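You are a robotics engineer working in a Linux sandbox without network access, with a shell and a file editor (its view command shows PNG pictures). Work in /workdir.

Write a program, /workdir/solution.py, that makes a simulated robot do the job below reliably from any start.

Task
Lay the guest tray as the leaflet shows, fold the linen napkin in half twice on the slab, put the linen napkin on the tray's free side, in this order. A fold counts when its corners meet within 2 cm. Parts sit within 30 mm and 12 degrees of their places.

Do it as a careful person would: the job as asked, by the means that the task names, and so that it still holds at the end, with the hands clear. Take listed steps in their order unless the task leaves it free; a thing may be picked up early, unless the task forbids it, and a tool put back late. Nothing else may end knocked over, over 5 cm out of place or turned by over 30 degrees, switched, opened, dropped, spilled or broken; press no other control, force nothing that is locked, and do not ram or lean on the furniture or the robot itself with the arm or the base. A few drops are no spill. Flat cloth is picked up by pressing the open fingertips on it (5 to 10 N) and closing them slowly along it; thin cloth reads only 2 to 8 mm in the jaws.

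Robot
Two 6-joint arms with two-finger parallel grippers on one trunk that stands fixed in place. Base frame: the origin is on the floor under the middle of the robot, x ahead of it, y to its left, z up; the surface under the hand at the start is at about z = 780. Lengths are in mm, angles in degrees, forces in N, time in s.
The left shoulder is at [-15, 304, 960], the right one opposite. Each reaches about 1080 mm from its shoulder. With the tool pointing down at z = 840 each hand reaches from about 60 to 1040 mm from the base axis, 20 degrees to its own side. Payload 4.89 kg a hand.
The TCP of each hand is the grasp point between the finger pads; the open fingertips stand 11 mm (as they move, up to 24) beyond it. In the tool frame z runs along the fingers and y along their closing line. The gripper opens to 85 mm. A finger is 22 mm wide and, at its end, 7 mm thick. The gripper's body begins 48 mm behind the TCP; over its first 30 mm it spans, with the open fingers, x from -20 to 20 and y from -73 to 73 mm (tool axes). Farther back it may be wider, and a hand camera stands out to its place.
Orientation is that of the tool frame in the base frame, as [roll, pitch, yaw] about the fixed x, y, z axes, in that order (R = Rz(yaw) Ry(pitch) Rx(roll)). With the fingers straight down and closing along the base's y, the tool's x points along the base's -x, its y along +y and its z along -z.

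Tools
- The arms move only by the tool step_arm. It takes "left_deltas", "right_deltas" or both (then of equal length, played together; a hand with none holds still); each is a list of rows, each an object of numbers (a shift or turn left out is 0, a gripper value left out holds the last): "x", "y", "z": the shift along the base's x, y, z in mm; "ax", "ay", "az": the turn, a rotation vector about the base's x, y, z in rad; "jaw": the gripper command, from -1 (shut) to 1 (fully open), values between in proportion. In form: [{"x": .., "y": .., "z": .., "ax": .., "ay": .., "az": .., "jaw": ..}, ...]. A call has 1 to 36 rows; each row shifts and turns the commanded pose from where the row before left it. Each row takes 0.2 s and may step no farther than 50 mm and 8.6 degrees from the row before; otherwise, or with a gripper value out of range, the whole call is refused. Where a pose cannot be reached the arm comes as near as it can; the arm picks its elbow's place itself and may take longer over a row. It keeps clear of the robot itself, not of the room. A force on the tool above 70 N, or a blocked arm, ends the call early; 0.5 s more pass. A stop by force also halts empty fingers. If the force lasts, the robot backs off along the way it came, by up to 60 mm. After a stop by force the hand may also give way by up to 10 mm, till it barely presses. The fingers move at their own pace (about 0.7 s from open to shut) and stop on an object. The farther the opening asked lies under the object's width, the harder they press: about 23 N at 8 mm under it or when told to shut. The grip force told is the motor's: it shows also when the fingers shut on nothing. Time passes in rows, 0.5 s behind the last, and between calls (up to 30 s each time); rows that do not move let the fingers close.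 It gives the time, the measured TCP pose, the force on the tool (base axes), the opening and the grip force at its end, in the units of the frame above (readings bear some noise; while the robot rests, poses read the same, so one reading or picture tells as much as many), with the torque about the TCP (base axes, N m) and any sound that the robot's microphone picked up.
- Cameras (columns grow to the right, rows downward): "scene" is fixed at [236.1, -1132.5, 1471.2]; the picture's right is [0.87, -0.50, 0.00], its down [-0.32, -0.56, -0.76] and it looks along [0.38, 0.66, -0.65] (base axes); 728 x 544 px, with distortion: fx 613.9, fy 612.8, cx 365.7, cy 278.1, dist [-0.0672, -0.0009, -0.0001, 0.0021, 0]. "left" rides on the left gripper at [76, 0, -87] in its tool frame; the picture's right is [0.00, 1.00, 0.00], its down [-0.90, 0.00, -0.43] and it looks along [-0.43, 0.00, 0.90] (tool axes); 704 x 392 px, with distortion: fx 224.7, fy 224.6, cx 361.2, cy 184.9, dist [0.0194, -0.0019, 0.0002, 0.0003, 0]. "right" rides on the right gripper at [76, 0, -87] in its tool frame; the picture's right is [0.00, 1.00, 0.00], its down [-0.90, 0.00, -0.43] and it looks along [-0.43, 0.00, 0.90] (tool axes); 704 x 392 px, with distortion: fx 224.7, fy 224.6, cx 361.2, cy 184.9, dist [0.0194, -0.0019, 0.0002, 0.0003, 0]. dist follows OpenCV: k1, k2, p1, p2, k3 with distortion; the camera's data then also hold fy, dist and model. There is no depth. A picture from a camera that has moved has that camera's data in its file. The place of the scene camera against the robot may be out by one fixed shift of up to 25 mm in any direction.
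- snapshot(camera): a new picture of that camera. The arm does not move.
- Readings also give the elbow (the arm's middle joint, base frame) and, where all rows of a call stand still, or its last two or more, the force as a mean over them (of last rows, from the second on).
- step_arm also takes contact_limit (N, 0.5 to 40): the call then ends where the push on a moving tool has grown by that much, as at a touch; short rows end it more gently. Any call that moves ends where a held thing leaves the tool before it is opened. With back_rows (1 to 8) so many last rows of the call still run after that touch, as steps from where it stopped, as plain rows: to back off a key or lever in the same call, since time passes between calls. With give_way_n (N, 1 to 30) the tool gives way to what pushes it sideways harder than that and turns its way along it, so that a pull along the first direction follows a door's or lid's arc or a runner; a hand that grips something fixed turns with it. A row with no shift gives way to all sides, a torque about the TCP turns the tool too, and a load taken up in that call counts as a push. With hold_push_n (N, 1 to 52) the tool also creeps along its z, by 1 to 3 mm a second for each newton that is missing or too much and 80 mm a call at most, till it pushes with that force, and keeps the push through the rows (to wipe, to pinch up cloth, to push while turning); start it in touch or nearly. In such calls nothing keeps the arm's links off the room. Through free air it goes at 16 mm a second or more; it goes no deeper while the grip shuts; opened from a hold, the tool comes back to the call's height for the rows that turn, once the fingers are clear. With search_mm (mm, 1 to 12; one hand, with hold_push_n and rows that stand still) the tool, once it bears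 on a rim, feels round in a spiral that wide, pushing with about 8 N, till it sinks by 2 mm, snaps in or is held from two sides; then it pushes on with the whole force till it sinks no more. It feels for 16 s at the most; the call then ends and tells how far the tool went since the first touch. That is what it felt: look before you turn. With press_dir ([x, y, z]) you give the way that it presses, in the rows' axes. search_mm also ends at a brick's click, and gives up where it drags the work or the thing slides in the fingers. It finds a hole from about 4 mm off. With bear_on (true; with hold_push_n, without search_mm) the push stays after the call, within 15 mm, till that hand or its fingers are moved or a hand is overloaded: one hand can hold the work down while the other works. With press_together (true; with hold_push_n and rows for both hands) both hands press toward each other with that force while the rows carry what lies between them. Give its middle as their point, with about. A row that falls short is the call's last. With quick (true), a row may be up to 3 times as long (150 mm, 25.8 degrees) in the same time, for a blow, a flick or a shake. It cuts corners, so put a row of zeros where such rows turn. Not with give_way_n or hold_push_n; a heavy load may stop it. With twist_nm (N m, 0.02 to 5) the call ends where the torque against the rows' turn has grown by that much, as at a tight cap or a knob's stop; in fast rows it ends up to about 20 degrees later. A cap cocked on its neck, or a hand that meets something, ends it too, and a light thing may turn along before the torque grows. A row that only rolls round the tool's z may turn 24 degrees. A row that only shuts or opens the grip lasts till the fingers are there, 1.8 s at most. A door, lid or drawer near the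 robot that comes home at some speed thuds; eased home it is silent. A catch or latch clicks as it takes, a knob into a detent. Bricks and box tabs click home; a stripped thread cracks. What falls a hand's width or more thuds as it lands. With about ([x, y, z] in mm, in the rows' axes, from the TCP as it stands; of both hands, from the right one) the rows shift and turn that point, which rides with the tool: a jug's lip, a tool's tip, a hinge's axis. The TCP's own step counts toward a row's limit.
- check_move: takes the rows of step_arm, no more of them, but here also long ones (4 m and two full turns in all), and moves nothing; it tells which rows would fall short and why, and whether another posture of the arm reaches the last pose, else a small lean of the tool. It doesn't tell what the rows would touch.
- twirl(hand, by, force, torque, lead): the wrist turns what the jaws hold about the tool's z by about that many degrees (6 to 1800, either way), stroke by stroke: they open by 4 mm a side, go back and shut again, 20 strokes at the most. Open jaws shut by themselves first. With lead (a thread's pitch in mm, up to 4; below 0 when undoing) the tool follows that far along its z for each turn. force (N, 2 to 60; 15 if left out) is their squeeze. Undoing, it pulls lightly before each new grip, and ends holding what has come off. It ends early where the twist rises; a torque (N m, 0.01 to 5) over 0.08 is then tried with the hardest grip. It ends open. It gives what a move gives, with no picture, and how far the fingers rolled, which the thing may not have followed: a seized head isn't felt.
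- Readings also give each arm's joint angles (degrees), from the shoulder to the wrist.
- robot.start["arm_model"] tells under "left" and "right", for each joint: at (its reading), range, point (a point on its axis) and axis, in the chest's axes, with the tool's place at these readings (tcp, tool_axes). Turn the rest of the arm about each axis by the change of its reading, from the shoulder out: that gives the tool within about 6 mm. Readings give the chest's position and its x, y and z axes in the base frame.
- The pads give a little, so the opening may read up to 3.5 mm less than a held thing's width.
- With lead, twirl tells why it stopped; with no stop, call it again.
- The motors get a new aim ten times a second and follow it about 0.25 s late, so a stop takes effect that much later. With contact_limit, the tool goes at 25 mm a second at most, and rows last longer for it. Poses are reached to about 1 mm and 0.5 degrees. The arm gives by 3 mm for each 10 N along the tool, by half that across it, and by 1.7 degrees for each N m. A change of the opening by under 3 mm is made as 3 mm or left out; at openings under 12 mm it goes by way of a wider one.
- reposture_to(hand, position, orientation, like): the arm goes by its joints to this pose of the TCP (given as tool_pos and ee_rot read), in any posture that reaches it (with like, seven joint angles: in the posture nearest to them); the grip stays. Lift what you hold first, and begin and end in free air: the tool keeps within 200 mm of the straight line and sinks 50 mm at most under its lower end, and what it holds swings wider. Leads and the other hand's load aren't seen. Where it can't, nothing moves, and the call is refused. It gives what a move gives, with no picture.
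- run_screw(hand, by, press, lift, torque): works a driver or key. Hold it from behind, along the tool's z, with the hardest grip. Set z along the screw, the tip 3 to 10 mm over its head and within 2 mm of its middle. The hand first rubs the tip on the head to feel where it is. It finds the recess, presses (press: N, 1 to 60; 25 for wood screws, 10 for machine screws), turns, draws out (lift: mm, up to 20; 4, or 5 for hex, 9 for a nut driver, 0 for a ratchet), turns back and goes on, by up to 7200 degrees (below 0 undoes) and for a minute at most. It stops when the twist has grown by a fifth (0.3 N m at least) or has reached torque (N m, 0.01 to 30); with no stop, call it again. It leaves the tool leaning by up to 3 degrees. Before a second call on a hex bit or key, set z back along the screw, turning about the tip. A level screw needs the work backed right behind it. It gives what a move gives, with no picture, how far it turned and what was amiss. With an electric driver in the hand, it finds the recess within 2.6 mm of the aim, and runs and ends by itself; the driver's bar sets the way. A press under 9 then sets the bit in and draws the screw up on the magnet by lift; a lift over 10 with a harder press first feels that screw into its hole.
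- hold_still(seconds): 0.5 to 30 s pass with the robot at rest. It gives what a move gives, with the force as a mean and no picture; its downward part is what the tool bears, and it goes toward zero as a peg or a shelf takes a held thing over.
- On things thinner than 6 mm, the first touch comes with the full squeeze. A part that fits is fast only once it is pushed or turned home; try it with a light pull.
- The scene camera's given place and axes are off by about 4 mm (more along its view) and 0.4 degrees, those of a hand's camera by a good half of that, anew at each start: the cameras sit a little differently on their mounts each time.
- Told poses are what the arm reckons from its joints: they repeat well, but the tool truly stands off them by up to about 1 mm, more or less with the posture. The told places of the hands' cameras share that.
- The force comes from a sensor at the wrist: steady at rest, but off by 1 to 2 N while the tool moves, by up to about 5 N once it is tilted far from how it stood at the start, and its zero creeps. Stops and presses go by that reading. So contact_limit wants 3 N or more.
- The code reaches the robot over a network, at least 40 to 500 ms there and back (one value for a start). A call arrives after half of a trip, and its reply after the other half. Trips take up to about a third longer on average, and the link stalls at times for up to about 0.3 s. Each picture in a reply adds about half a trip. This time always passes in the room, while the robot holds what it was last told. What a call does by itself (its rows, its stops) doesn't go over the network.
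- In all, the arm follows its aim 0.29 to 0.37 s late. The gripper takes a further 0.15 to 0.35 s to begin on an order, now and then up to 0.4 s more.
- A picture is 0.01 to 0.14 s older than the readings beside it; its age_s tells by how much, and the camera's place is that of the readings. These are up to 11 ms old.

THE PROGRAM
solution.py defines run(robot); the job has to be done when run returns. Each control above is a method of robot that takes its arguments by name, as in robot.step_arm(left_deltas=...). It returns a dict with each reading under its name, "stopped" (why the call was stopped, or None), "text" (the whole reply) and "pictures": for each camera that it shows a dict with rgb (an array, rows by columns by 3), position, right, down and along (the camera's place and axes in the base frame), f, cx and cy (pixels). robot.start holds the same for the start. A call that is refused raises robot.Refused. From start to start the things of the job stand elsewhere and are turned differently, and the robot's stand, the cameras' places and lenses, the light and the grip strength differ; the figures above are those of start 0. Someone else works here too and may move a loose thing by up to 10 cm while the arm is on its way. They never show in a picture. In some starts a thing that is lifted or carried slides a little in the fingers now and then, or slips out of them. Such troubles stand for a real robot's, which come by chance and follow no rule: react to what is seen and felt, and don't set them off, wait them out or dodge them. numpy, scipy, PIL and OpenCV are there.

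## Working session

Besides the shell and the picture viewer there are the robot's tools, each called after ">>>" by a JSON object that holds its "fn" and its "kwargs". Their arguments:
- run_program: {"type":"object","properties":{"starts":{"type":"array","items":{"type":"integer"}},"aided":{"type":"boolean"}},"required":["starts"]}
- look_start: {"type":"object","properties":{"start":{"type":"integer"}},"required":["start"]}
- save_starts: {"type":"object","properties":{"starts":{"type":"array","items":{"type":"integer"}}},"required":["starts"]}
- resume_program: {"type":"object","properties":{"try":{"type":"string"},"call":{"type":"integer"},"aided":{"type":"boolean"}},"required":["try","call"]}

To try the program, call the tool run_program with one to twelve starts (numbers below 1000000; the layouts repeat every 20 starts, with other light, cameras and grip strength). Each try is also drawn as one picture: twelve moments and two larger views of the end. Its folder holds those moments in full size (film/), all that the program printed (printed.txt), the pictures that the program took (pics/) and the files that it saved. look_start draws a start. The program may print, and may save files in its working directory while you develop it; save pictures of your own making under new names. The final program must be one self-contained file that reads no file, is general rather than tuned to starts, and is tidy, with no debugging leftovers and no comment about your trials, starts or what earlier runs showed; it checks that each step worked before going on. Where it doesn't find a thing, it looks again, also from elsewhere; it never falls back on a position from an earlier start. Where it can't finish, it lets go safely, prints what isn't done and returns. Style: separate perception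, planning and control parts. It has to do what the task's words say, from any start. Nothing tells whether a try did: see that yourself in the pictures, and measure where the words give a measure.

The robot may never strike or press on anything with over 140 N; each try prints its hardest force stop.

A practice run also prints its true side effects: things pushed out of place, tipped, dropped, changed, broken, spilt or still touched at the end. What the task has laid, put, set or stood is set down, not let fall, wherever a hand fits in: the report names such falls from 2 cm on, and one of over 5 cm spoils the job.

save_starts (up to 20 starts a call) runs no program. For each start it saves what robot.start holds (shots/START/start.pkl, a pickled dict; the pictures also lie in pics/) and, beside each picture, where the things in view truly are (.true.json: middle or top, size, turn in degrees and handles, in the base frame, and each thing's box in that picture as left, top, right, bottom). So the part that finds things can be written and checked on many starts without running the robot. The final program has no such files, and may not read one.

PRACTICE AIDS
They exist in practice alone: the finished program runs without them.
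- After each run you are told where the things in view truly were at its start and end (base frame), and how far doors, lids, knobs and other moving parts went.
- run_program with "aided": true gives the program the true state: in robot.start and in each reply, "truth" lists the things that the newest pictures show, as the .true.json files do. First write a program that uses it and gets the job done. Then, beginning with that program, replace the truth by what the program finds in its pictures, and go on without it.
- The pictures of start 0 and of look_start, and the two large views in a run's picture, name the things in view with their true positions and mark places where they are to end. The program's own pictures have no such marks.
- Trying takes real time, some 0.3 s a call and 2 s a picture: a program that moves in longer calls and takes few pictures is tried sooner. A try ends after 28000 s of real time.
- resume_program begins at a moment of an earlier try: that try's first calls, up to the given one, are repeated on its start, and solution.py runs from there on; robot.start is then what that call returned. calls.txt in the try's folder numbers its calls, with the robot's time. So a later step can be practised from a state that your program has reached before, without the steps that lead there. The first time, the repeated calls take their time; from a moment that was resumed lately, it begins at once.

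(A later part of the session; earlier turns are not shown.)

>>> {"fn": "run_program", "kwargs": {"starts": [120,126,132,133,134,135,136,137,138,139,140,141], "aided": true}}

```text
start 120: the program ran to its end; ended at 899 s after 376 calls; force stops 0; side effects: none; picture: runs/079_start120/film.png
truly, at the start (base frame, mm): guest tray middle [595.0, -400.0, 792.0], turned -89.0 degrees; teacup middle [866.0, -662.0, 811.0], turned 13.0 degrees; teacup middle [725.0, -79.0, 811.0], turned 131.0 degrees; creamer middle [806.0, -544.0, 813.0], turned -88.0 degrees; tea saucer middle [544.0, -22.0, 791.0], turned -5.0 degrees; wrapped tea cake middle [798.0, -426.0, 791.0], turned -103.0 degrees; wrapped rice cake middle [805.0, -322.0, 791.0], turned -96.0 degrees; linen napkin middle [556.0, -848.0, 799.0], its own corners [[562.0, -822.0, 781.0], [519.0, -916.0, 781.0], [532.0, -849.0, 837.0], [574.0, -723.0, 781.0]], 25% lying open; slab top [920.0, -300.0, 780.0], turned -90.0 degrees; tray's free side top [546.0, -315.0, 782.0], turned -89.0 degrees
truly, at the end (base frame, mm): guest tray middle [595.0, -400.0, 792.0], turned -89.0 degrees; teacup middle [679.0, -419.0, 814.0], turned 91.0 degrees; teacup middle [678.0, -290.0, 814.0], turned 88.0 degrees; creamer middle [683.0, -524.0, 816.0], turned -95.0 degrees; tea saucer middle [541.0, -484.0, 794.0], turned -5.0 degrees; wrapped tea cake middle [541.0, -484.0, 800.0], turned -90.0 degrees; wrapped rice cake middle [538.0, -485.0, 822.0], turned -90.0 degrees; linen napkin middle [550.0, -13.0, 785.0], its own corners [[613.0, 35.0, 784.0], [612.0, 56.0, 787.0], [613.0, 54.0, 781.0], [619.0, 39.0, 781.0]], 26% lying open; slab top [920.0, -300.0, 780.0], turned -90.0 degrees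; tray's free side top [546.0, -315.0, 782.0], turned -89.0 degrees
Stopped: dev time cap. Not done: folding the napkin and putting it on the tray; the last check of the tray.

start 126: the program ran to its end; ended at 1006 s after 437 calls; force stops 0; side effects: none; picture: runs/079_start126/film.png
truly, at the start (base frame, mm): guest tray middle [465.0, -247.0, 792.0], turned -86.0 degrees; teacup middle [749.0, -577.0, 811.0], turned 93.0 degrees; teacup middle [605.0, 64.0, 811.0], turned -5.0 degrees; creamer middle [687.0, -380.0, 813.0], turned -106.0 degrees; tea saucer middle [402.0, 132.0, 791.0], turned 100.0 degrees; wrapped tea cake middle [714.0, -272.0, 791.0], turned -83.0 degrees; wrapped rice cake middle [716.0, -198.0, 791.0], turned -91.0 degrees; linen napkin middle [380.0, -625.0, 795.0], its own corners [[425.0, -656.0, 784.0], [391.0, -715.0, 781.0], [445.0, -563.0, 812.0], [406.0, -507.0, 781.0]], 26% lying open; slab top [820.0, -150.0, 780.0], turned -90.0 degrees; tray's free side top [411.0, -166.0, 782.0], turned -86.0 degrees; leaflet middle [873.0, -236.0, 913.0], turned -85.0 degrees; tower post middle [580.0, -890.0, 894.0], turned -90.0 degrees
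truly, at the end (base frame, mm): guest tray middle [465.0, -247.0, 792.0], turned -86.0 degrees; teacup middle [550.0, -261.0, 814.0], turned 96.0 degrees; teacup middle [540.0, -133.0, 814.0], turned 94.0 degrees; creamer middle [554.0, -364.0, 816.0], turned -88.0 degrees; tea saucer middle [416.0, -338.0, 794.0], turned 101.0 degrees; wrapped tea cake middle [417.0, -338.0, 800.0], turned -86.0 degrees; wrapped rice cake middle [419.0, -337.0, 822.0], turned -86.0 degrees; linen napkin middle [392.0, 137.0, 784.0], its own corners [[454.0, 205.0, 793.0], [456.0, 190.0, 781.0], [448.0, 203.0, 781.0], [447.0, 204.0, 781.0]], 27% lying open; tray's free side top [411.0, -166.0, 782.0], turned -86.0 degrees; large cup middle [639.0, 558.0, 814.0], turned 58.0 degrees
Stopped: dev time cap. Not done: folding the napkin and putting it on the tray; the last check of the tray.

start 132: the program ran to its end; ended at 918 s after 348 calls; force stops 0; side effects: none; picture: runs/079_start132/film.png
truly, at the start (base frame, mm): guest tray middle [553.0, -246.0, 792.0], turned -88.0 degrees; teacup middle [728.0, -561.0, 811.0], turned -149.0 degrees; teacup middle [620.0, 65.0, 811.0], turned -4.0 degrees; creamer middle [762.0, -368.0, 813.0], turned -80.0 degrees; tea saucer middle [441.0, 88.0, 791.0], turned -82.0 degrees; wrapped tea cake middle [759.0, -275.0, 791.0], turned -71.0 degrees; wrapped rice cake middle [752.0, -194.0, 791.0], turned -103.0 degrees; linen napkin middle [473.0, -698.0, 797.0], its own corners [[512.0, -692.0, 782.0], [492.0, -789.0, 789.0], [532.0, -675.0, 789.0], [481.0, -579.0, 781.0]], 25% lying open; slab top [870.0, -150.0, 780.0], turned -90.0 degrees; tray's free side top [502.0, -163.0, 782.0], turned -88.0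 degrees; tower post middle [630.0, -890.0, 894.0], turned -90.0 degrees; tower post middle [630.0, -945.0, 894.0], turned -90.0 degrees; filter stone middle [520.0, -920.0, 799.0], turned -90.0 degrees; tank lid middle [435.0, -965.0, 796.0], turned -90.0 degrees
truly, at the end (base frame, mm): guest tray middle [553.0, -246.0, 792.0], turned -88.0 degrees; teacup middle [728.0, -561.0, 811.0], turned -149.0 degrees; teacup middle [631.0, -133.0, 814.0], turned 90.0 degrees; creamer middle [762.0, -368.0, 813.0], turned -80.0 degrees; tea saucer middle [501.0, -337.0, 794.0], turned -83.0 degrees; wrapped tea cake middle [759.0, -275.0, 791.0], turned -71.0 degrees; wrapped rice cake middle [752.0, -194.0, 791.0], turned -103.0 degrees; linen napkin middle [580.0, 241.0, 785.0], its own corners [[522.0, 367.0, 786.0], [456.0, 136.0, 796.0], [713.0, 150.0, 781.0], [719.0, 240.0, 792.0]], 66% lying open; slab top [870.0, -150.0, 780.0], turned -90.0 degrees; tray's free side top [502.0, -163.0, 782.0], turned -88.0 degrees; large cup middle [689.0, 558.0, 814.0], turned 58.0 degrees
Stopped: dev time cap. Not done: folding the napkin and putting it on the tray; the last check of the tray.

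start 133: the program ran to its end; ended at 890 s after 346 calls; force stops 0; side effects: none; picture: runs/079_start133/film.png
truly, at the start (base frame, mm): guest tray middle [423.0, -254.0, 792.0], turned -91.0 degrees; teacup middle [682.0, -530.0, 811.0], turned 30.0 degrees; teacup middle [584.0, 78.0, 811.0], turned -141.0 degrees; creamer middle [673.0, -397.0, 813.0], turned -97.0 degrees; tea saucer middle [376.0, 71.0, 791.0], turned -99.0 degrees; wrapped tea cake middle [650.0, -278.0, 791.0], turned -77.0 degrees; wrapped rice cake middle [647.0, -212.0, 791.0], turned -85.0 degrees; linen napkin middle [398.0, -676.0, 796.0], its own corners [[424.0, -671.0, 789.0], [412.0, -775.0, 790.0], [445.0, -647.0, 807.0], [420.0, -561.0, 781.0]], 26% lying open; slab top [770.0, -150.0, 780.0], turned -90.0 degrees; tray's free side top [377.0, -168.0, 782.0], turned -91.0 degrees; leaflet middle [853.0, -183.0, 913.0], turned -89.0 degrees
truly, at the end (base frame, mm): guest tray middle [423.0, -254.0, 792.0], turned -91.0 degrees; teacup middle [682.0, -530.0, 811.0], turned 30.0 degrees; teacup middle [511.0, -147.0, 814.0], turned 89.0 degrees; creamer middle [673.0, -397.0, 813.0], turned -97.0 degrees; tea saucer middle [367.0, -341.0, 794.0], turned -99.0 degrees; wrapped tea cake middle [650.0, -278.0, 791.0], turned -77.0 degrees; wrapped rice cake middle [647.0, -212.0, 791.0], turned -85.0 degrees; linen napkin middle [522.0, 186.0, 786.0], its own corners [[448.0, 347.0, 789.0], [461.0, 134.0, 781.0], [651.0, 85.0, 786.0], [609.0, 132.0, 786.0]], 43% lying open; slab top [770.0, -150.0, 780.0], turned -90.0 degrees; tray's free side top [377.0, -168.0, 782.0], turned -91.0 degrees; large cup middle [589.0, 558.0, 814.0], turned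 58.0 degrees; tower post middle [530.0, -890.0, 894.0], turned -90.0 degrees
Stopped: dev time cap. Not done: folding the napkin and putting it on the tray; the last check of the tray.

start 134: the program ran to its end; ended at 919 s after 343 calls; force stops 0; side effects: none; picture: runs/079_start134/film.png
truly, at the start (base frame, mm): guest tray middle [442.0, -304.0, 792.0], turned -95.0 degrees; teacup middle [629.0, -612.0, 811.0], turned -171.0 degrees; teacup middle [569.0, 33.0, 811.0], turned 89.0 degrees; creamer middle [676.0, -427.0, 813.0], turned -93.0 degrees; tea saucer middle [393.0, 28.0, 791.0], turned -168.0 degrees; wrapped tea cake middle [669.0, -317.0, 791.0], turned -74.0 degrees; wrapped rice cake middle [651.0, -230.0, 791.0], turned -105.0 degrees; linen napkin middle [400.0, -723.0, 796.0], its own corners [[408.0, -714.0, 780.0], [394.0, -804.0, 781.0], [443.0, -699.0, 817.0], [447.0, -589.0, 781.0]], 25% lying open; slab top [770.0, -200.0, 780.0], turned -90.0 degrees; tray's free side top [401.0, -215.0, 782.0], turned -95.0 degrees
truly, at the end (base frame, mm): guest tray middle [442.0, -304.0, 792.0], turned -95.0 degrees; teacup middle [629.0, -612.0, 811.0], turned -171.0 degrees; teacup middle [537.0, -204.0, 814.0], turned 89.0 degrees; creamer middle [676.0, -427.0, 813.0], turned -93.0 degrees; tea saucer middle [383.0, -383.0, 794.0], turned -169.0 degrees; wrapped tea cake middle [669.0, -317.0, 791.0], turned -74.0 degrees; wrapped rice cake middle [651.0, -230.0, 791.0], turned -105.0 degrees; linen napkin middle [445.0, 76.0, 790.0], its own corners [[386.0, 155.0, 781.0], [436.0, 178.0, 788.0], [458.0, 149.0, 791.0], [411.0, 138.0, 782.0]], 28% lying open; slab top [770.0, -200.0, 780.0], turned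 -90.0 degrees; tray's free side top [401.0, -215.0, 782.0], turned -95.0 degrees; large cup middle [589.0, 508.0, 814.0], turned 58.0 degrees
Stopped: dev time cap. Not done: folding the napkin and putting it on the tray; the last check of the tray.

start 135: the program ran to its end; ended at 145 s after 68 calls; force stops 0; side effects: none; picture: runs/079_start135/film.png
truly, at the start (base frame, mm): guest tray middle [450.0, -360.0, 792.0], turned -90.0 degrees; teacup middle [661.0, -660.0, 811.0], turned -167.0 degrees; teacup middle [606.0, -30.0, 811.0], turned -50.0 degrees; creamer middle [664.0, -523.0, 813.0], turned -103.0 degrees; tea saucer middle [404.0, 18.0, 791.0], turned -155.0 degrees; wrapped tea cake middle [641.0, -431.0, 791.0], turned -78.0 degrees; wrapped rice cake middle [648.0, -305.0, 791.0], turned -65.0 degrees; linen napkin middle [384.0, -791.0, 795.0], its own corners [[404.0, -777.0, 781.0], [395.0, -881.0, 793.0], [427.0, -880.0, 781.0], [414.0, -658.0, 781.0]], 29% lying open; slab top [770.0, -250.0, 780.0], turned -90.0 degrees; tray's free side top [402.0, -275.0, 782.0], turned -90.0 degrees; leaflet middle [813.0, -354.0, 913.0], turned -89.0 degrees
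truly, at the end (base frame, mm): guest tray middle [482.0, -716.0, 793.0], turned -78.0 degrees; teacup middle [667.0, -675.0, 811.0], turned -126.0 degrees; teacup middle [542.0, -593.0, 817.0], turned 105.0 degrees; creamer middle [664.0, -523.0, 813.0], turned -103.0 degrees; tea saucer middle [390.0, -453.0, 792.0], turned -159.0 degrees; wrapped tea cake middle [641.0, -431.0, 791.0], turned -78.0 degrees; wrapped rice cake middle [648.0, -305.0, 791.0], turned -65.0 degrees; linen napkin middle [411.0, -962.0, 795.0], its own corners [[421.0, -936.0, 781.0], [428.0, -999.0, 788.0], [476.0, -1021.0, 781.0], [462.0, -898.0, 780.0]], 18% lying open; tray's free side top [417.0, -642.0, 784.0], turned -78.0 degrees; large cup middle [589.0, 458.0, 814.0], turned 58.0 degrees
Stopped: no room to take the saucer to its place. Not done: laying the tray; folding the napkin and putting it on the tray; the last check of the tray.

start 136: the program ran to its end; ended at 953 s after 344 calls; force stops 0; side effects: none; picture: runs/079_start136/film.png
truly, at the start (base frame, mm): guest tray middle [579.0, -305.0, 792.0], turned -91.0 degrees; teacup middle [774.0, -620.0, 811.0], turned -161.0 degrees; teacup middle [734.0, -8.0, 811.0], turned -90.0 degrees; creamer middle [784.0, -423.0, 813.0], turned -85.0 degrees; tea saucer middle [514.0, 51.0, 791.0], turned -159.0 degrees; wrapped tea cake middle [771.0, -321.0, 791.0], turned -89.0 degrees; wrapped rice cake middle [789.0, -246.0, 791.0], turned -109.0 degrees; linen napkin middle [582.0, -690.0, 795.0], its own corners [[603.0, -702.0, 781.0], [565.0, -776.0, 781.0], [703.0, -705.0, 781.0], [608.0, -558.0, 781.0]], 30% lying open; slab top [920.0, -200.0, 780.0], turned -90.0 degrees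; tray's free side top [532.0, -219.0, 782.0], turned -91.0 degrees
truly, at the end (base frame, mm): guest tray middle [579.0, -305.0, 792.0], turned -91.0 degrees; teacup middle [774.0, -620.0, 811.0], turned -161.0 degrees; teacup middle [666.0, -199.0, 814.0], turned 88.0 degrees; creamer middle [784.0, -423.0, 813.0], turned -85.0 degrees; tea saucer middle [523.0, -394.0, 794.0], turned -160.0 degrees; wrapped tea cake middle [771.0, -321.0, 791.0], turned -89.0 degrees; wrapped rice cake middle [789.0, -246.0, 791.0], turned -109.0 degrees; linen napkin middle [536.0, 168.0, 787.0], its own corners [[648.0, 159.0, 794.0], [633.0, 150.0, 795.0], [522.0, 292.0, 781.0], [500.0, 233.0, 781.0]], 36% lying open; tray's free side top [532.0, -219.0, 782.0], turned -91.0 degrees; large cup middle [739.0, 508.0, 814.0], turned 58.0 degrees
Stopped: dev time cap. Not done: folding the napkin and putting it on the tray; the last check of the tray.

start 137: the program ran to its end; ended at 896 s after 341 calls; force stops 0; side effects: none; picture: runs/079_start137/film.png
truly, at the start (base frame, mm): guest tray middle [517.0, -289.0, 792.0], turned 90.0 degrees; teacup middle [792.0, -575.0, 811.0], turned -169.0 degrees; teacup middle [664.0, 24.0, 811.0], turned 172.0 degrees; creamer middle [755.0, -437.0, 813.0], turned -102.0 degrees; tea saucer middle [456.0, 56.0, 791.0], turned 4.0 degrees; wrapped tea cake middle [749.0, -360.0, 791.0], turned -85.0 degrees; wrapped rice cake middle [750.0, -236.0, 791.0], turned -124.0 degrees; linen napkin middle [532.0, -724.0, 795.0], its own corners [[559.0, -722.0, 781.0], [536.0, -809.0, 781.0], [528.0, -675.0, 804.0], [583.0, -598.0, 781.0]], 23% lying open; slab top [870.0, -200.0, 780.0], turned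 -90.0 degrees; tray's free side top [565.0, -373.0, 782.0], turned 90.0 degrees
truly, at the end (base frame, mm): guest tray middle [517.0, -289.0, 792.0], turned 90.0 degrees; teacup middle [792.0, -575.0, 811.0], turned -169.0 degrees; teacup middle [603.0, -178.0, 814.0], turned 90.0 degrees; creamer middle [755.0, -437.0, 813.0], turned -102.0 degrees; tea saucer middle [464.0, -374.0, 794.0], turned 4.0 degrees; wrapped tea cake middle [749.0, -360.0, 791.0], turned -85.0 degrees; wrapped rice cake middle [750.0, -236.0, 791.0], turned -124.0 degrees; linen napkin middle [522.0, 138.0, 787.0], its own corners [[419.0, 229.0, 786.0], [476.0, 43.0, 783.0], [664.0, 47.0, 783.0], [564.0, 94.0, 781.0]], 44% lying open; slab top [870.0, -200.0, 780.0], turned -90.0 degrees; tray's free side top [565.0, -373.0, 782.0], turned 90.0 degrees; large cup middle [689.0, 508.0, 814.0], turned 58.0 degrees
Stopped: dev time cap. Not done: folding the napkin and putting it on the tray; the last check of the tray.

start 138: the program ran to its end; ended at 916 s after 356 calls; force stops 0; side effects: none; picture: runs/079_start138/film.png
truly, at the start (base frame, mm): guest tray middle [550.0, -410.0, 792.0], turned -90.0 degrees; teacup middle [736.0, -693.0, 811.0], turned 4.0 degrees; teacup middle [691.0, -98.0, 811.0], turned 88.0 degrees; creamer middle [781.0, -527.0, 813.0], turned -98.0 degrees; tea saucer middle [512.0, -33.0, 791.0], turned 64.0 degrees; wrapped tea cake middle [742.0, -445.0, 791.0], turned -99.0 degrees; wrapped rice cake middle [751.0, -350.0, 791.0], turned -87.0 degrees; linen napkin middle [466.0, -808.0, 797.0], its own corners [[482.0, -802.0, 781.0], [461.0, -896.0, 807.0], [535.0, -883.0, 802.0], [496.0, -676.0, 781.0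]], 31% lying open; slab top [870.0, -300.0, 780.0], turned -90.0 degrees; tray's free side top [502.0, -325.0, 782.0], turned -90.0 degrees
truly, at the end (base frame, mm): guest tray middle [550.0, -410.0, 792.0], turned -90.0 degrees; teacup middle [736.0, -693.0, 811.0], turned 4.0 degrees; teacup middle [633.0, -302.0, 814.0], turned 90.0 degrees; creamer middle [781.0, -527.0, 813.0], turned -98.0 degrees; tea saucer middle [494.0, -496.0, 794.0], turned 64.0 degrees; wrapped tea cake middle [742.0, -445.0, 791.0], turned -99.0 degrees; wrapped rice cake middle [751.0, -350.0, 791.0], turned -87.0 degrees; linen napkin middle [499.0, -23.0, 786.0], its own corners [[553.0, 49.0, 787.0], [562.0, 40.0, 792.0], [571.0, 31.0, 781.0], [558.0, 36.0, 789.0]], 26% lying open; slab top [870.0, -300.0, 780.0], turned -90.0 degrees; tray's free side top [502.0, -325.0, 782.0], turned -90.0 degrees; large cup middle [689.0, 408.0, 814.0], turned 58.0 degrees
Stopped: dev time cap. Not done: folding the napkin and putting it on the tray; the last check of the tray.

start 139: the program ran to its end; ended at 931 s after 338 calls; force stops 0; side effects: none; picture: runs/079_start139/film.png
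truly, at the start (base frame, mm): guest tray middle [559.0, -271.0, 792.0], turned -92.0 degrees; teacup middle [816.0, -636.0, 811.0], turned 23.0 degrees; teacup middle [675.0, 36.0, 811.0], turned 7.0 degrees; creamer middle [760.0, -450.0, 813.0], turned -90.0 degrees; tea saucer middle [503.0, 74.0, 791.0], turned 9.0 degrees; wrapped tea cake middle [765.0, -357.0, 791.0], turned -67.0 degrees; wrapped rice cake middle [758.0, -216.0, 791.0], turned -84.0 degrees; linen napkin middle [463.0, -717.0, 797.0], its own corners [[480.0, -715.0, 781.0], [433.0, -794.0, 781.0], [509.0, -808.0, 781.0], [509.0, -584.0, 782.0]], 33% lying open; slab top [870.0, -200.0, 780.0], turned -90.0 degrees; tray's free side top [514.0, -185.0, 782.0], turned -92.0 degrees; tower post middle [630.0, -940.0, 894.0], turned -90.0 degrees
truly, at the end (base frame, mm): guest tray middle [559.0, -271.0, 792.0], turned -92.0 degrees; teacup middle [816.0, -636.0, 811.0], turned 23.0 degrees; teacup middle [648.0, -163.0, 814.0], turned 91.0 degrees; creamer middle [760.0, -450.0, 813.0], turned -90.0 degrees; tea saucer middle [501.0, -346.0, 794.0], turned 8.0 degrees; wrapped tea cake middle [765.0, -357.0, 791.0], turned -67.0 degrees; wrapped rice cake middle [758.0, -216.0, 791.0], turned -84.0 degrees; linen napkin middle [558.0, 170.0, 786.0], its own corners [[557.0, 202.0, 781.0], [455.0, 320.0, 781.0], [464.0, 149.0, 782.0], [671.0, 29.0, 787.0]], 73% lying open; slab top [870.0, -200.0, 780.0], turned -90.0 degrees; tray's free side top [514.0, -185.0, 782.0], turned -92.0 degrees; large cup middle [689.0, 508.0, 814.0], turned 58.0 degrees
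Stopped: dev time cap. Not done: folding the napkin and putting it on the tray; the last check of the tray.

start 140: the program ran to its end; ended at 920 s after 373 calls; force stops 0; side effects: none; picture: runs/079_start140/film.png
truly, at the start (base frame, mm): guest tray middle [595.0, -400.0, 792.0], turned -89.0 degrees; teacup middle [866.0, -662.0, 811.0], turned 13.0 degrees; teacup middle [725.0, -79.0, 811.0], turned 131.0 degrees; creamer middle [806.0, -544.0, 813.0], turned -88.0 degrees; tea saucer middle [544.0, -22.0, 791.0], turned -5.0 degrees; wrapped tea cake middle [798.0, -426.0, 791.0], turned -103.0 degrees; wrapped rice cake middle [805.0, -322.0, 791.0], turned -96.0 degrees; linen napkin middle [556.0, -848.0, 799.0], its own corners [[562.0, -822.0, 781.0], [519.0, -916.0, 781.0], [532.0, -849.0, 837.0], [574.0, -723.0, 781.0]], 25% lying open; slab top [920.0, -300.0, 780.0], turned -90.0 degrees; tray's free side top [546.0, -315.0, 782.0], turned -89.0 degrees
truly, at the end (base frame, mm): guest tray middle [595.0, -400.0, 792.0], turned -89.0 degrees; teacup middle [866.0, -662.0, 811.0], turned 13.0 degrees; teacup middle [677.0, -290.0, 814.0], turned 94.0 degrees; creamer middle [806.0, -544.0, 813.0], turned -88.0 degrees; tea saucer middle [540.0, -485.0, 794.0], turned -5.0 degrees; wrapped tea cake middle [798.0, -426.0, 791.0], turned -103.0 degrees; wrapped rice cake middle [805.0, -322.0, 791.0], turned -96.0 degrees; linen napkin middle [612.0, 16.0, 786.0], its own corners [[669.0, -6.0, 781.0], [501.0, 169.0, 786.0], [651.0, 79.0, 781.0], [679.0, -146.0, 781.0]], 60% lying open; slab top [920.0, -300.0, 780.0], turned -90.0 degrees; tray's free side top [546.0, -315.0, 782.0], turned -89.0 degrees
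Stopped: dev time cap. Not done: folding the napkin and putting it on the tray; the last check of the tray.

start 141: the program ran to its end; ended at 910 s after 335 calls; force stops 0; side effects: none; picture: runs/079_start141/film.png
truly, at the start (base frame, mm): guest tray middle [400.0, -260.0, 792.0], turned -90.0 degrees; teacup middle [610.0, -557.0, 811.0], turned 80.0 degrees; teacup middle [548.0, 42.0, 811.0], turned 100.0 degrees; creamer middle [621.0, -401.0, 813.0], turned -82.0 degrees; tea saucer middle [361.0, 76.0, 791.0], turned -130.0 degrees; wrapped tea cake middle [595.0, -328.0, 791.0], turned -93.0 degrees; wrapped rice cake middle [602.0, -183.0, 791.0], turned -99.0 degrees; linen napkin middle [341.0, -626.0, 797.0], its own corners [[355.0, -608.0, 781.0], [284.0, -698.0, 781.0], [418.0, -726.0, 781.0], [394.0, -507.0, 781.0]], 34% lying open; slab top [720.0, -150.0, 780.0], turned -90.0 degrees; tray's free side top [352.0, -175.0, 782.0], turned -90.0 degrees
truly, at the end (base frame, mm): guest tray middle [400.0, -260.0, 792.0], turned -90.0 degrees; teacup middle [610.0, -557.0, 811.0], turned 80.0 degrees; teacup middle [486.0, -152.0, 814.0], turned 93.0 degrees; creamer middle [621.0, -401.0, 813.0], turned -82.0 degrees; tea saucer middle [345.0, -348.0, 794.0], turned -131.0 degrees; wrapped tea cake middle [595.0, -328.0, 791.0], turned -93.0 degrees; wrapped rice cake middle [602.0, -183.0, 791.0], turned -99.0 degrees; linen napkin middle [535.0, 177.0, 786.0], its own corners [[692.0, 252.0, 790.0], [640.0, 181.0, 791.0], [408.0, 163.0, 781.0], [430.0, 288.0, 793.0]], 59% lying open; slab top [720.0, -150.0, 780.0], turned -90.0 degrees; tray's free side top [352.0, -175.0, 782.0], turned -90.0 degrees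; large cup middle [539.0, 558.0, 814.0], turned 58.0 degrees; tower post middle [480.0, -890.0, 894.0], turned -90.0 degrees
Stopped: dev time cap. Not done: folding the napkin and putting it on the tray; the last check of the tray.
```

```bash
cd /workdir; cut -c1-210 runs/079_start135/log.txt; sed -n 25,68p runs/079_start135/calls.txt | cut -c1-200
```

```text
[0] variant 5 {'ASKEW': 'False'} 079_start135
[4] leaflet [ 717.9 -357.1] -90 s0.81 err [ 0.9 -1.4] -1 tilt 0
[15] calibrated left [ 1.2 -0.7 -0. ] [403.5  17.8] -155 s1.00 err [-0.5 -0.2] 0 tilt 0
[26] calibrated right [ 0.9 -1.7  0. ] [404.8  17.5] -155 s1.00 err [ 0.8 -0.5] 0 tilt 0
[30] tray True [ 449.3 -360.2] -91 s0.73 err [-0.7 -0.2] -1 tilt 0
[30] carry cup 1
[30]   plan right [629.5   7.3 845.  -50.   -5.4  -4.5] [ 493.2 -263.6  848.    89.5    7.    -0.1] 25
[34]   pre [598.1 -16.7] -50 s0.72 err [0.8 3. ] 0 tilt 0 moved 3.1
[37]     guarded False [[-0.2, -1.0, 22.5]] [27.9]
[44] tray True [ 448.5 -360.3] -91 s0.72 err [-1.5 -0.3] -1 tilt 0
[51] examine cup 1 True [675.2 -14.9] 315 s0.98 err [-0.6  0.3] 2 tilt 0
[56] tray True [ 448.5 -360.6] -90 s0.75 err [-1.5 -0.6] -0 tilt 0
[56] carry cup 1
[56]   plan right [ 634.7   -3.8  845.  -105.3    6.8   -1.8] [ 554.9 -300.7  848.    29.6   -3.5    6.1] 24
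[60]   pre [676.  -12.6] 315 s0.64 err [0.2 2.5] 2 tilt 0 moved 2.4
[64]     guarded True [[0.2, -1.2, -0.1]] [27.9]
[73]     guarded True [[0.7, 0.1, 0.2]] [6.1]
[76]     guarded False [[0.6, -0.1, 30.8]] [6.1]
[83] tray True [ 449.1 -360.5] -91 s0.70 err [-0.9 -0.5] -1 tilt 0
[86] examine cup 1 True [ 535.2 -264.5] 92 s0.96 err [0.5 1. ] -1 tilt 0
[86] LAID cup 1 [-97.2  84.7] -177
[89] tray True [ 448.8 -360.6] -91 s0.67 err [-1.2 -0.6] -1 tilt 0
[89] carry saucer
[89]   plan right [411.8  97.4 809.9  -5.   -4.4 -49.8] [ 401.8 -368.1  812.9   -5.    -4.4  -49.8] 20
[93]   pre [403.3  16.3] -155 s0.67 err [-0.7 -1.7] 0 tilt 0 moved 1.9
[98]     guarded True [[0.3, -0.1, -0.1]] [22.1]
[106]     guarded True [[0.5, -0.4, 0.5]] [4.4]
[109]     guarded False [[0.3, -0.4, 29.2]] [4.1]
[115] tray False [ 448.8 -360.6] -91 s0.67 err [-33.2 355.4] -13 tilt 0
[121] tray False [ 471.1 -590.6] -86 s0.26 err [-10.9 125.4] -8 tilt 0
[135] tray True [ 482.6 -716.3] -79 s0.57 err [ 0.6 -0.3] -1 tilt 0
[138] examine saucer True [ 391.4 -452.4] 0 s0.79 err [1.4 0.6] -21 tilt 0
[142] tray True [ 481.9 -716.4] -79 s0.57 err [-0.1 -0.4] -1 tilt 0
[142] carry saucer
[145] END cpu 3
25 55.9 s snapshot
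26 60.2 s step_arm
27 60.4 s snapshot
28 64.1 s step_arm
29 65.6 s step_arm
30 71.3 s step_arm
31 73.4 s step_arm
32 75.8 s step_arm
33 77.3 s step_arm
34 78.8 s step_arm
35 82.6 s step_arm
36 82.8 s snapshot
37 85.7 s step_arm
38 85.9 s snapshot
39 88.8 s step_arm
40 89.0 s snapshot
41 93.3 s step_arm
42 93.6 s snapshot
43 98.1 s step_arm
44 99.6 s step_arm
45 104.3 s step_arm
46 106.4 s step_arm
47 109.1 s step_arm
48 110.7 s step_arm
49 112.4 s step_arm
50 115.2 s step_arm
51 115.4 s snapshot
52 117.4 s step_arm
53 117.7 s snapshot
54 120.6 s step_arm
55 120.8 s snapshot
56 123.7 s step_arm
57 123.9 s snapshot
58 128.1 s step_arm
59 128.3 s snapshot
60 132.5 s step_arm
61 132.7 s snapshot
62 134.9 s step_arm
63 135.1 s snapshot
64 138.4 s step_arm
65 138.6 s snapshot
66 141.9 s step_arm
67 142.1 s snapshot
68 144.8 s step_arm
```

View /workdir/runs/079_start135/film.png

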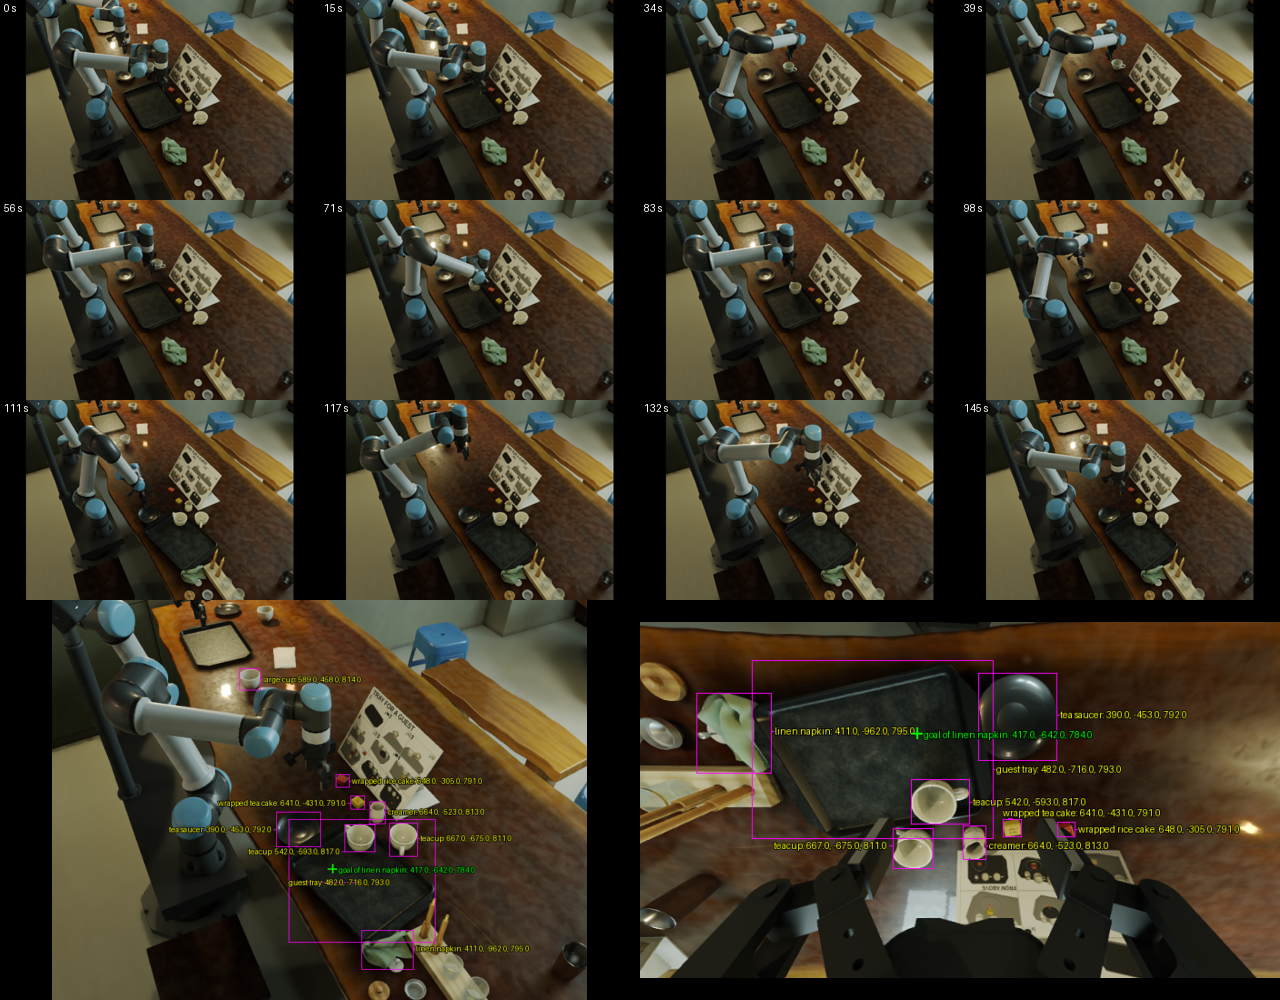

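```bash
cd /workdir && python dev/sq.py 079 | cut -c1-170; python tmp/t37.py 079 | cut -c1-200
```

```text
== 120#46 0.25 
[262] spread 1 t295 h125 [2.0] #47 0.60 
[305] spread 2 t161 h0 [2.9,2.0] #48 0.97 273x269 g11 s#49 0.98 274x272 g6 | iron True #52 0.98 274x271 g4 #53 0.98 274x271 g5 
[389] fold_o 2 t359 h202 [2.0,2.3] #54 0.50 277x137 g4 | fold_once True #57 0.50 277x137 g4 #58 0.50 277x137 g3 
[444] fold_a 2 t113 h-90 #59 0.27 146x141 g3 | fold_again True #61 0.27 145x141 g2 #63 0.25 144x134 g5 | serve True 
[543] spread 1 t221 h125 [0.0] LOST #64 0.24 
[572] spread 1 t227 h125 [1.6] STOP #66 0.32 
[626] spread 1 t183 h125 [3.2] #68 0.44 
[676] spread 2 t191 h0 [2.0,2.0] #69 0.92 268x263 g15 ss#70 0.95 269x269 g7 | iron True #73 0.95 269x268 g7 #74 0.95 269x268 g6 
[780] fold_o 2 t356 h202 [2.0,2.0] #75 0.50 275x137 g6 | fold_once True #78 0.50 276x137 g5 #80 0.50 274x138 g6 
[833] fold_a 2 t112 h-90 #81 0.27 146x142 g11 | fold_again False 
== 126#41 0.25 
[238] spread 1 t282 h125 [1.9] #43 0.53 
[283] spread 2 t161 h0 [3.8,1.9] #44 0.77 
[332] spread 2 t19 h180 [2.6,1.6] #46 0.92 268x264 g20 #47 0.93 269x264 g13 ss#49 0.96 272x267 g10 s#51 0.96 272x268 g11 s#53 0.96 272x268 g11 | iron False 
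[474] spread 2 t269 h0 [1.9,2.6] #54 0.79 
[525] spread 2 t4 h180 [1.9,1.9] #56 0.94 270x266 g22 #57 0.95 272x267 g6 s#60 0.97 272x270 g8 | iron True #62 0.97 272x270 g7 #64 0.97 272x270 g7 
[623] fold_o 2 t175 h22 [1.9,2.6] #65 0.49 276x136 g6 | fold_once True #68 0.49 275x136 g6 #70 0.49 275x135 g6 
[677] fold_a 2 t112 h-86 #71 0.28 147x146 g11 | fold_again False 
[736] spread 1 t347 h125 [1.9] #72 0.73 
[775] spread 2 t147 h0 [1.9,1.3] LOST #73 0.87 260x258 g20 #74 0.96 272x270 g13 s#75 0.97 272x271 g8 s#76 0.97 272x272 g6 | iron True #79 0.97 272x272 g7 #80 0.97 272x272
[890] fold_o 2 t2 h202 [1.9,1.9] #81 0.49 275x136 g6 | fold_once True #84 0.50 276x136 g7 #86 0.50 274x137 g6 
[945] fold_a 2 t112 h-86 #87 0.26 144x136 g6 | fold_again False 
== 132#14 0.23 
[98] spread 1 t266 h125 [2.1] #15 0.44 
[145] spread 2 t168 h0 [2.4,2.4] #16 0.74 
[195] spread 2 t16 h180 [2.1,2.1] #18 0.91 264x261 g17 #19 0.91 264x260 g10 s#20 0.93 266x265 g4 | iron True #23 0.93 266x265 g6 #24 0.93 266x265 g4 
[307] fold_o 2 t177 h22 [2.4,2.4] #25 0.48 270x134 g5 | fold_once True #27 0.47 269x133 g6 #28 0.47 270x132 g5 
[361] fold_a 2 t113 h-88 #29 0.27 143x142 g13 | fold_again False 
[419] spread 1 t299 h125 [2.4] #30 0.46 
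[467] spread 2 t83 h180 [3.1,4.5] #32 0.72 
[520] spread 2 t98 h205 [1.8,2.1] #34 0.93 268x264 g9 s#36 0.94 268x267 g9 s#39 0.95 268x266 g11 s#42 0.96 286x207 g19 | iron False 
[634] spread 2 t117 h0 [2.4,2.1] STOP #43 0.93 268x262 g7 s#44 0.93 268x264 g4 | iron True #47 0.93 268x264 g4 #48 0.94 268x264 g5 
[715] fold_o 2 t355 h202 [2.1,2.4] #49 0.48 271x133 g2 | fold_once True #51 0.48 271x133 g2 #52 0.48 271x134 g3 
[767] fold_a 2 t112 h-88 #53 0.26 146x137 g7 | fold_again False 
[823] spread 1 t233 h125 [1.8] #54 0.57 
[864] spread 2 t73 h180 [2.1,2.8] #56 0.64 
== 133#14 0.26 
[90] spread 1 t267 h125 [2.0] #15 0.45 
[135] spread 2 t173 h0 [1.6,3.1] #16 0.55 
[199] spread 2 t37 h180 [2.3,2.0] STOP LOST #18 0.54 
[248] spread 2 t215 h0 [2.0,2.0] #19 0.91 268x264 g34 #21 0.92 268x266 g36 | iron False 
[319] spread 2 t356 h180 [2.3,1.6] #22 0.75 
[367] spread 2 t174 h0 [2.3,2.0] STOP LOST #24 0.59 
[416] spread 2 t50 h155 [2.0,2.7] #26 0.56 
[464] spread 2 t240 h0 [1.6,2.0] #27 0.89 268x255 g11 s#28 0.92 266x262 g6 | iron False 
[527] spread 2 t355 h180 [2.0,2.3] #29 0.68 
[573] spread 2 t174 h0 [2.0,2.3] #30 0.91 268x261 g13 ss#31 0.93 268x263 g5 | iron True #34 0.93 267x263 g6 #35 0.93 267x264 g5 
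[676] fold_o 2 t357 h202 [2.0,3.1] #36 0.49 274x135 g8 | fold_once True #39 0.49 274x135 g10 #41 0.49 274x136 g9 
[731] fold_a 2 t114 h-92 STOP #42 0.29 151x144 g23 | fold_again False 
[786] spread 1 t221 h125 [2.0] #44 0.47 
[845] spread 1 t281 h125 [1.6] #45 0.41 
== 134#19 0.24 
[124] spread 1 t255 h125 [2.3] #20 0.70 
[172] spread 2 t159 h0 [2.3,2.3] #21 0.94 268x265 g14 s#22 0.96 272x268 g4 | iron True #25 0.96 272x268 g4 #26 0.97 272x269 g5 
[256] fold_o 2 t1 h202 [2.3,2.3] #27 0.49 275x135 g3 | fold_once True #30 0.50 276x136 g3 #32 0.49 274x136 g2 
[312] fold_a 2 t112 h-95 #33 0.27 146x139 g8 | fold_again False 
[368] spread 1 t225 h-125 [1.6] STOP LOST #34 0.29 
[400] spread 1 t236 h125 [3.6] #35 0.37 
[449] spread 2 t222 h0 [2.3,3.2] #36 0.64 
[501] spread 2 t51 h180 [2.3,1.6] STOP LOST #38 0.61 
[550] spread 2 t203 h0 [3.6,1.6] #39 0.90 268x259 g31 #40 0.89 264x260 g35 | iron False 
[623] spread 2 t185 h0 [2.3,2.0] #41 0.79 #42 0.80 
[702] spread 2 t348 h180 [2.3,2.0] #44 0.94 269x266 g9 ss#45 0.97 270x270 g5 | iron True #48 0.97 270x269 g5 #49 0.97 271x270 g5 
[798] fold_o 2 t184 h22 [2.3,2.0] #50 0.48 276x130 g8 | fold_once True #52 0.48 276x130 g8 #54 0.48 276x130 g8 
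[853] fold_a 2 t112 h-95 #55 0.31 166x143 g22 | fold_again False 
== 135
== 136#14 0.30 
[110] spread 1 t278 h125 [2.1] #15 0.59 
[156] spread 2 t162 h0 [2.1,2.3] #16 0.80 
[208] spread 2 t0 h180 [1.7,2.3] #18 0.94 271x264 g13 ss#20 0.96 272x268 g10 | iron True #23 0.95 270x267 g10 #24 0.95 271x268 g10 
[317] fold_o 2 t186 h22 [2.3,2.1] #25 0.50 276x137 g2 | fold_once True #27 0.50 275x137 g4 #29 0.50 276x136 g4 
[376] fold_a 2 t112 h-91 #30 0.26 143x138 g3 | fold_again True #32 0.26 143x138 g3 STOP #35 0.22 139x119 g14 #37 0.21 135x111 g23 #38 0.21 131x111 g21 | serve False 
[541] spread 1 t288 h125 [1.7] #40 0.60 
[586] spread 2 t103 h0 [2.3,2.7] #41 0.90 266x259 g26 #42 0.91 268x262 g20 ss#43 0.94 268x266 g12 s#44 0.94 271x264 g8 | iron True #47 0.94 271x263 g7 #48 0.94 271x264 g8
[726] fold_o 2 t358 h202 [2.3,2.7] #49 0.49 271x136 g8 | fold_once True #51 0.49 271x137 g5 #52 0.49 271x137 g6 
[784] fold_a 2 t112 h-91 STOP #54 0.34 176x131 g42 | fold_again False 
[848] spread 1 t265 h125 [1.3] LOST #55 0.33 
[880] spread 1 t261 h125 [0.8] #56 0.34 
== 137#14 0.23 
[92] spread 1 t265 h125 [2.1] #15 0.58 
[138] spread 2 t171 h0 [1.5,2.4] #16 0.78 
[185] spread 2 t4 h180 [2.1,1.5] #18 0.97 273x270 g6 | iron True #21 0.97 274x271 g5 #22 0.97 274x271 g7 
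[252] fold_o 2 t180 h22 [2.4,2.1] #23 0.50 277x138 g4 | fold_once True #26 0.50 276x137 g4 #28 0.50 277x137 g4 
[312] fold_a 2 t112 h-90 #29 0.27 147x142 g11 | fold_again False 
[364] spread 1 t298 h125 [2.1] #30 0.59 
[410] spread 2 t177 h0 [2.4,2.7] #31 0.71 
[456] spread 2 t78 h180 [1.5,2.1] #33 0.94 272x266 g10 ss#34 0.95 269x268 g7 s#37 0.95 270x267 g7 | iron True #38 0.95 270x267 g8 #39 0.95 269x267 g7 
[572] fold_o 2 t183 h22 [2.1,2.4] #40 0.49 277x136 g7 | fold_once True #43 0.49 276x135 g8 #45 0.49 276x134 g6 
[632] fold_a 2 t112 h-90 #46 0.27 144x142 g7 | fold_again False 
[688] spread 1 t307 h125 [2.4] #47 0.34 
[742] spread 1 t301 h125 [0.0] LOST #48 0.35 
[774] spread 1 t302 h125 [0.9] #49 0.37 
[838] spread 1 t322 h125 [1.5] #50 0.42 
== 138#14 0.30 
[82] spread 1 t241 h125 [2.0] #15 0.48 
[127] spread 2 t94 h0 [2.3,2.0] #16 0.93 270x263 g26 #17 0.94 271x266 g16 s#18 0.96 271x268 g6 | iron True #21 0.96 270x268 g6 #22 0.96 270x268 g5 
[241] fold_o 2 t0 h202 [2.0,2.3] #23 0.49 273x135 g2 | fold_once True #25 0.49 272x135 g2 #26 0.49 272x135 g2 
[294] fold_a 2 t112 h-90 #27 0.27 147x140 g2 | fold_again True #29 0.27 146x140 g2 #31 0.27 145x139 g3 | serve True 
[385] spread 1 t226 h125 [2.0] #32 0.62 
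[424] spread 2 t75 h180 [2.0,1.6] #34 0.78 
[486] spread 2 t174 h0 [2.3,2.0] #35 0.93 271x263 g17 #36 0.94 270x267 g12 sss#37 0.94 268x265 g12 ss#38 0.94 268x267 g12 ss#39 0.94 268x267 g18 | iron False 
[657] spread 2 t267 h180 [2.0,2.0] #40 0.77 
[704] spread 2 t180 h0 [2.0,2.0] #41 0.95 272x268 g17 #42 0.96 272x268 g10 s#43 0.96 271x268 g5 | iron True #46 0.96 270x269 g5 #47 0.96 271x269 g5 
[806] fold_o 2 t1 h202 [2.3,2.3] #48 0.48 274x131 g8 | fold_once True #50 0.48 273x132 g8 #51 0.48 274x132 g9 
[854] fold_a 2 t111 h-90 #52 0.27 146x143 g14 | fold_again False 
== 139#14 0.32 
[94] spread 1 t273 h125 [2.8] #15 0.43 
[144] spread 2 t93 h180 [4.5,5.2] #16 0.67 
[195] spread 2 t287 h180 [3.1,4.5] STOP #18 0.74 
[251] spread 2 t161 h0 [2.1,2.4] #19 0.94 270x266 g13 ss#20 0.94 268x266 g4 | iron True #23 0.94 268x267 g6 #24 0.94 268x267 g5 
[369] fold_o 2 t1 h202 [2.4,2.1] #25 0.49 272x135 g2 | fold_once True #27 0.49 273x135 g2 #28 0.49 272x135 g3 
[424] fold_a 2 t112 h-92 #29 0.27 147x140 g8 | fold_again False 
[483] spread 1 t215 h125 [1.0] STOP LOST #31 0.24 
[526] spread 1 t312 h125 [2.4] #32 0.32 
[570] spread 2 t41 h180 [3.1,3.8] #33 0.47 
[621] spread 2 t132 h0 [2.1,2.4] STOP #34 0.85 
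[677] spread 2 t269 h180 [1.8,2.1] #35 0.91 264x264 g13 ss#36 0.92 264x264 g8 | iron True #39 0.92 264x264 g7 #40 0.92 264x264 g8 
[772] fold_o 2 t181 h22 [3.5,3.1] #41 0.48 271x135 g5 | fold_once True #43 0.48 270x135 g5 #44 0.48 271x134 g6 
[826] fold_a 2 t109 h-92 #45 0.27 145x141 g7 | fold_again False 
[880] spread 1 t307 h125 [2.1] #47 0.73 
== 140#14 0.24 
[84] spread 1 t296 h125 [2.5] #15 0.62 
[129] spread 2 t80 h180 [2.2,2.9] STOP LOST #16 0.32 
[179] spread 2 t275 h180 [2.9,2.9] #18 0.41 
[229] spread 2 t116 h0 STOP [2.5,0.0] LOST #19 0.41 
[266] spread 2 t338 h180 [2.9,2.5] #21 0.71 
[314] spread 2 t271 h180 [2.2,2.9] #23 0.95 272x266 g20 #26 0.77 | iron False 
[385] spread 2 t87 h180 [1.4,2.5] #27 0.96 272x270 g20 #28 0.97 274x271 g19 sss#29 0.98 273x271 g16 s#30 0.98 275x272 g16 s#31 0.98 274x272 g16 | iron False 
[544] spread 2 t91 h0 [1.4,2.2] #32 0.83 #33 0.85 
[619] spread 2 t13 h180 [2.5,2.2] #35 0.96 276x265 g10 ss#36 0.97 274x268 g6 | iron True #39 0.97 274x268 g6 #40 0.97 274x268 g6 
[713] fold_o 2 t183 h22 [2.5,2.2] #41 0.50 278x137 g4 | fold_once True #43 0.51 277x138 g4 #45 0.51 278x140 g6 
[765] fold_a 2 t112 h-90 #46 0.27 146x138 g5 | fold_again True #48 0.26 145x138 g6 #50 0.25 142x137 g9 #51 0.25 142x137 g10 | serve False 
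[871] spread 1 t298 h125 [2.2] #52 0.62 
== 141#14 0.32 
[92] spread 1 t269 h125 [2.8] #15 0.64 
[140] spread 2 t148 h0 [2.0,2.0] #16 0.95 268x268 g9 s#17 0.94 268x267 g6 | iron True #20 0.94 267x267 g7 #21 0.94 267x267 g5 
[234] fold_o 2 t357 h202 [2.4,2.0] #22 0.49 271x136 g5 | fold_once True #24 0.49 271x136 g6 #25 0.49 270x136 g5 
[294] fold_a 2 t112 h-91 #26 0.27 149x142 g13 | fold_again False 
[352] spread 1 t248 h125 [1.6] #27 0.40 
[396] spread 1 t144 h-125 [2.4] #29 0.49 
[441] spread 1 t92 h-125 [2.0] #30 0.36 
[484] spread 1 t37 h-125 [2.4] #32 0.38 
[528] spread 1 t344 h125 [1.6] #33 0.40 
[570] spread 1 t118 h-125 [1.6] #34 0.35 
[613] spread 1 t53 h-125 [1.2] LOST #35 0.34 
[653] spread 1 t56 h-125 [2.0] #36 0.28 
[695] spread 1 t99 h-125 [2.4] #37 0.27 
[737] spread 2 t334 h180 [3.2,9.2] #39 0.28 
[793] spread 2 t156 h0 [2.4,2.4] #40 0.58 
[840] spread 2 t263 h180 LOST #41 0.58 
[855] spread 2 t93 h180 [1.6,2.8] #43 0.57 
079 132 r d  1.1 W  37 | ctr out   3.5 in  13.8 | hem out 15.6 in  9.1 | len 264 255 | bite [32,32,26,22] clasp+ [6,7,0,0] w 11.9 3.5 3.5 tipmove -2.6
079 133 l d  2.3 W  55 | ctr out -10.1 in   1.1 | hem out  0.6 in 12.2 | len 266 267 | bite [8,6,13,13] clasp+ [14,13,22,21] w 51.5 4.7 4.3 tipmove -0.7
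079 138 l d  5.5 W  15 | ctr out  -2.7 in   1.5 | hem out 18.7 in 17.7 | len 267 270 | bite [28,25,32,29] clasp+ [5,5,0,-1] w 11.2 3.2 3.2 tipmove -1.6
079 136 r d  5.6 W  10 | ctr out  -1.8 in   3.3 | hem out 15.3 in 13.2 | len 271 273 | bite [30,27,31,29] clasp+ [2,0,5,3] w 12.8 6.1 4.0 tipmove -2.2
079 139 l d  6.1 W  27 | ctr out   3.6 in   1.1 | hem out 19.6 in 16.5 | len 267 271 | bite [26,27,28,22] clasp+ [2,3,2,-2] w 11.9 4.5 3.5 tipmove -2.6
079 126 l d  6.5 W  19 | ctr out   5.0 in  -5.3 | hem out 16.9 in  8.9 | len 263 257 | bite [28,29,28,28] clasp+ [15,3,7,2] w 11.5 4.8 4.8 tipmove -2.2
079 120 l d  6.5 W  12 | ctr out   1.1 in  -0.5 | hem out 15.6 in 15.5 | len 265 273 | bite [30,30,30,29] clasp+ [2,1,-1,0] w 11.2 4.9 4.3 tipmove -2.5
079 138 l d  6.9 W  26 | ctr out   1.0 in   8.5 | hem out 13.7 in  9.6 | len 263 264 | bite [33,28,35,34] clasp+ [10,2,1,1] w 11.2 3.2 3.2 tipmove -1.8
079 140 r d  8.5 W  15 | ctr out  -1.5 in   5.4 | hem out 14.2 in 16.8 | len 255 254 | bite [34,35,34,30] clasp+ [-1,-2,2,1] w 11.9 10.1 10.1 tipmove -2.2
079 132 l d 10.2 W  26 | ctr out   0.1 in  -0.6 | hem out 19.2 in 21.0 | len 261 263 | bite [30,29,29,25] clasp+ [7,4,1,-1] w 11.9 4.5 3.1 tipmove -2.1
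079 137 r d 11.6 W  34 | ctr out   1.3 in   2.3 | hem out 18.8 in 17.3 | len 268 269 | bite [38,30,27,22] clasp+ [6,2,1,0] w 12.0 3.6 3.6 tipmove -1.5
079 139 r d 11.8 W  19 | ctr out  -4.8 in  -0.2 | hem out 11.2 in 12.2 | len 256 272 | bite [31,27,29,31] clasp+ [0,0,1,1] w 12.2 10.5 10.1 tipmove -1.9
079 137 r d 13.0 W  28 | ctr out   4.4 in  -5.2 | hem out 19.1 in 16.5 | len 255 266 | bite [35,31,29,27] clasp+ [1,0,3,3] w 11.7 7.2 6.9 tipmove -1.7
079 134 l d 14.0 W  20 | ctr out   3.1 in  -0.9 | hem out 16.6 in 19.8 | len 264 269 | bite [33,32,32,34] clasp+ [1,2,3,3] w 11.2 7.2 3.6 tipmove -2.5
079 126 r d 14.8 W  46 | ctr out  -1.1 in  -0.3 | hem out 14.2 in 12.2 | len 262 268 | bite [32,30,29,26] clasp+ [13,2,0,-1] w 12.2 3.5 3.5 tipmove -2.4
079 120 l d 18.0 W  21 | ctr out  -6.4 in  -0.8 | hem out 10.8 in 10.3 | len 249 273 | bite [29,28,25,26] clasp+ [14,4,1,2] w 10.8 5.2 4.3 tipmove -2.1
079 134 r d 21.3 W  73 | ctr out   4.8 in  -2.6 | hem out 15.0 in  7.2 | len 261 269 | bite [32,25,30,25] clasp+ [1,0,3,0] w 11.6 9.2 9.2 tipmove -1.6
079 141 l d 27.7 W  48 | ctr out   5.9 in   1.9 | hem out 20.5 in 18.4 | len 262 267 | bite [38,37,24,26] clasp+ [1,0,0,0] w 11.6 8.0 8.0 tipmove -2.9
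```

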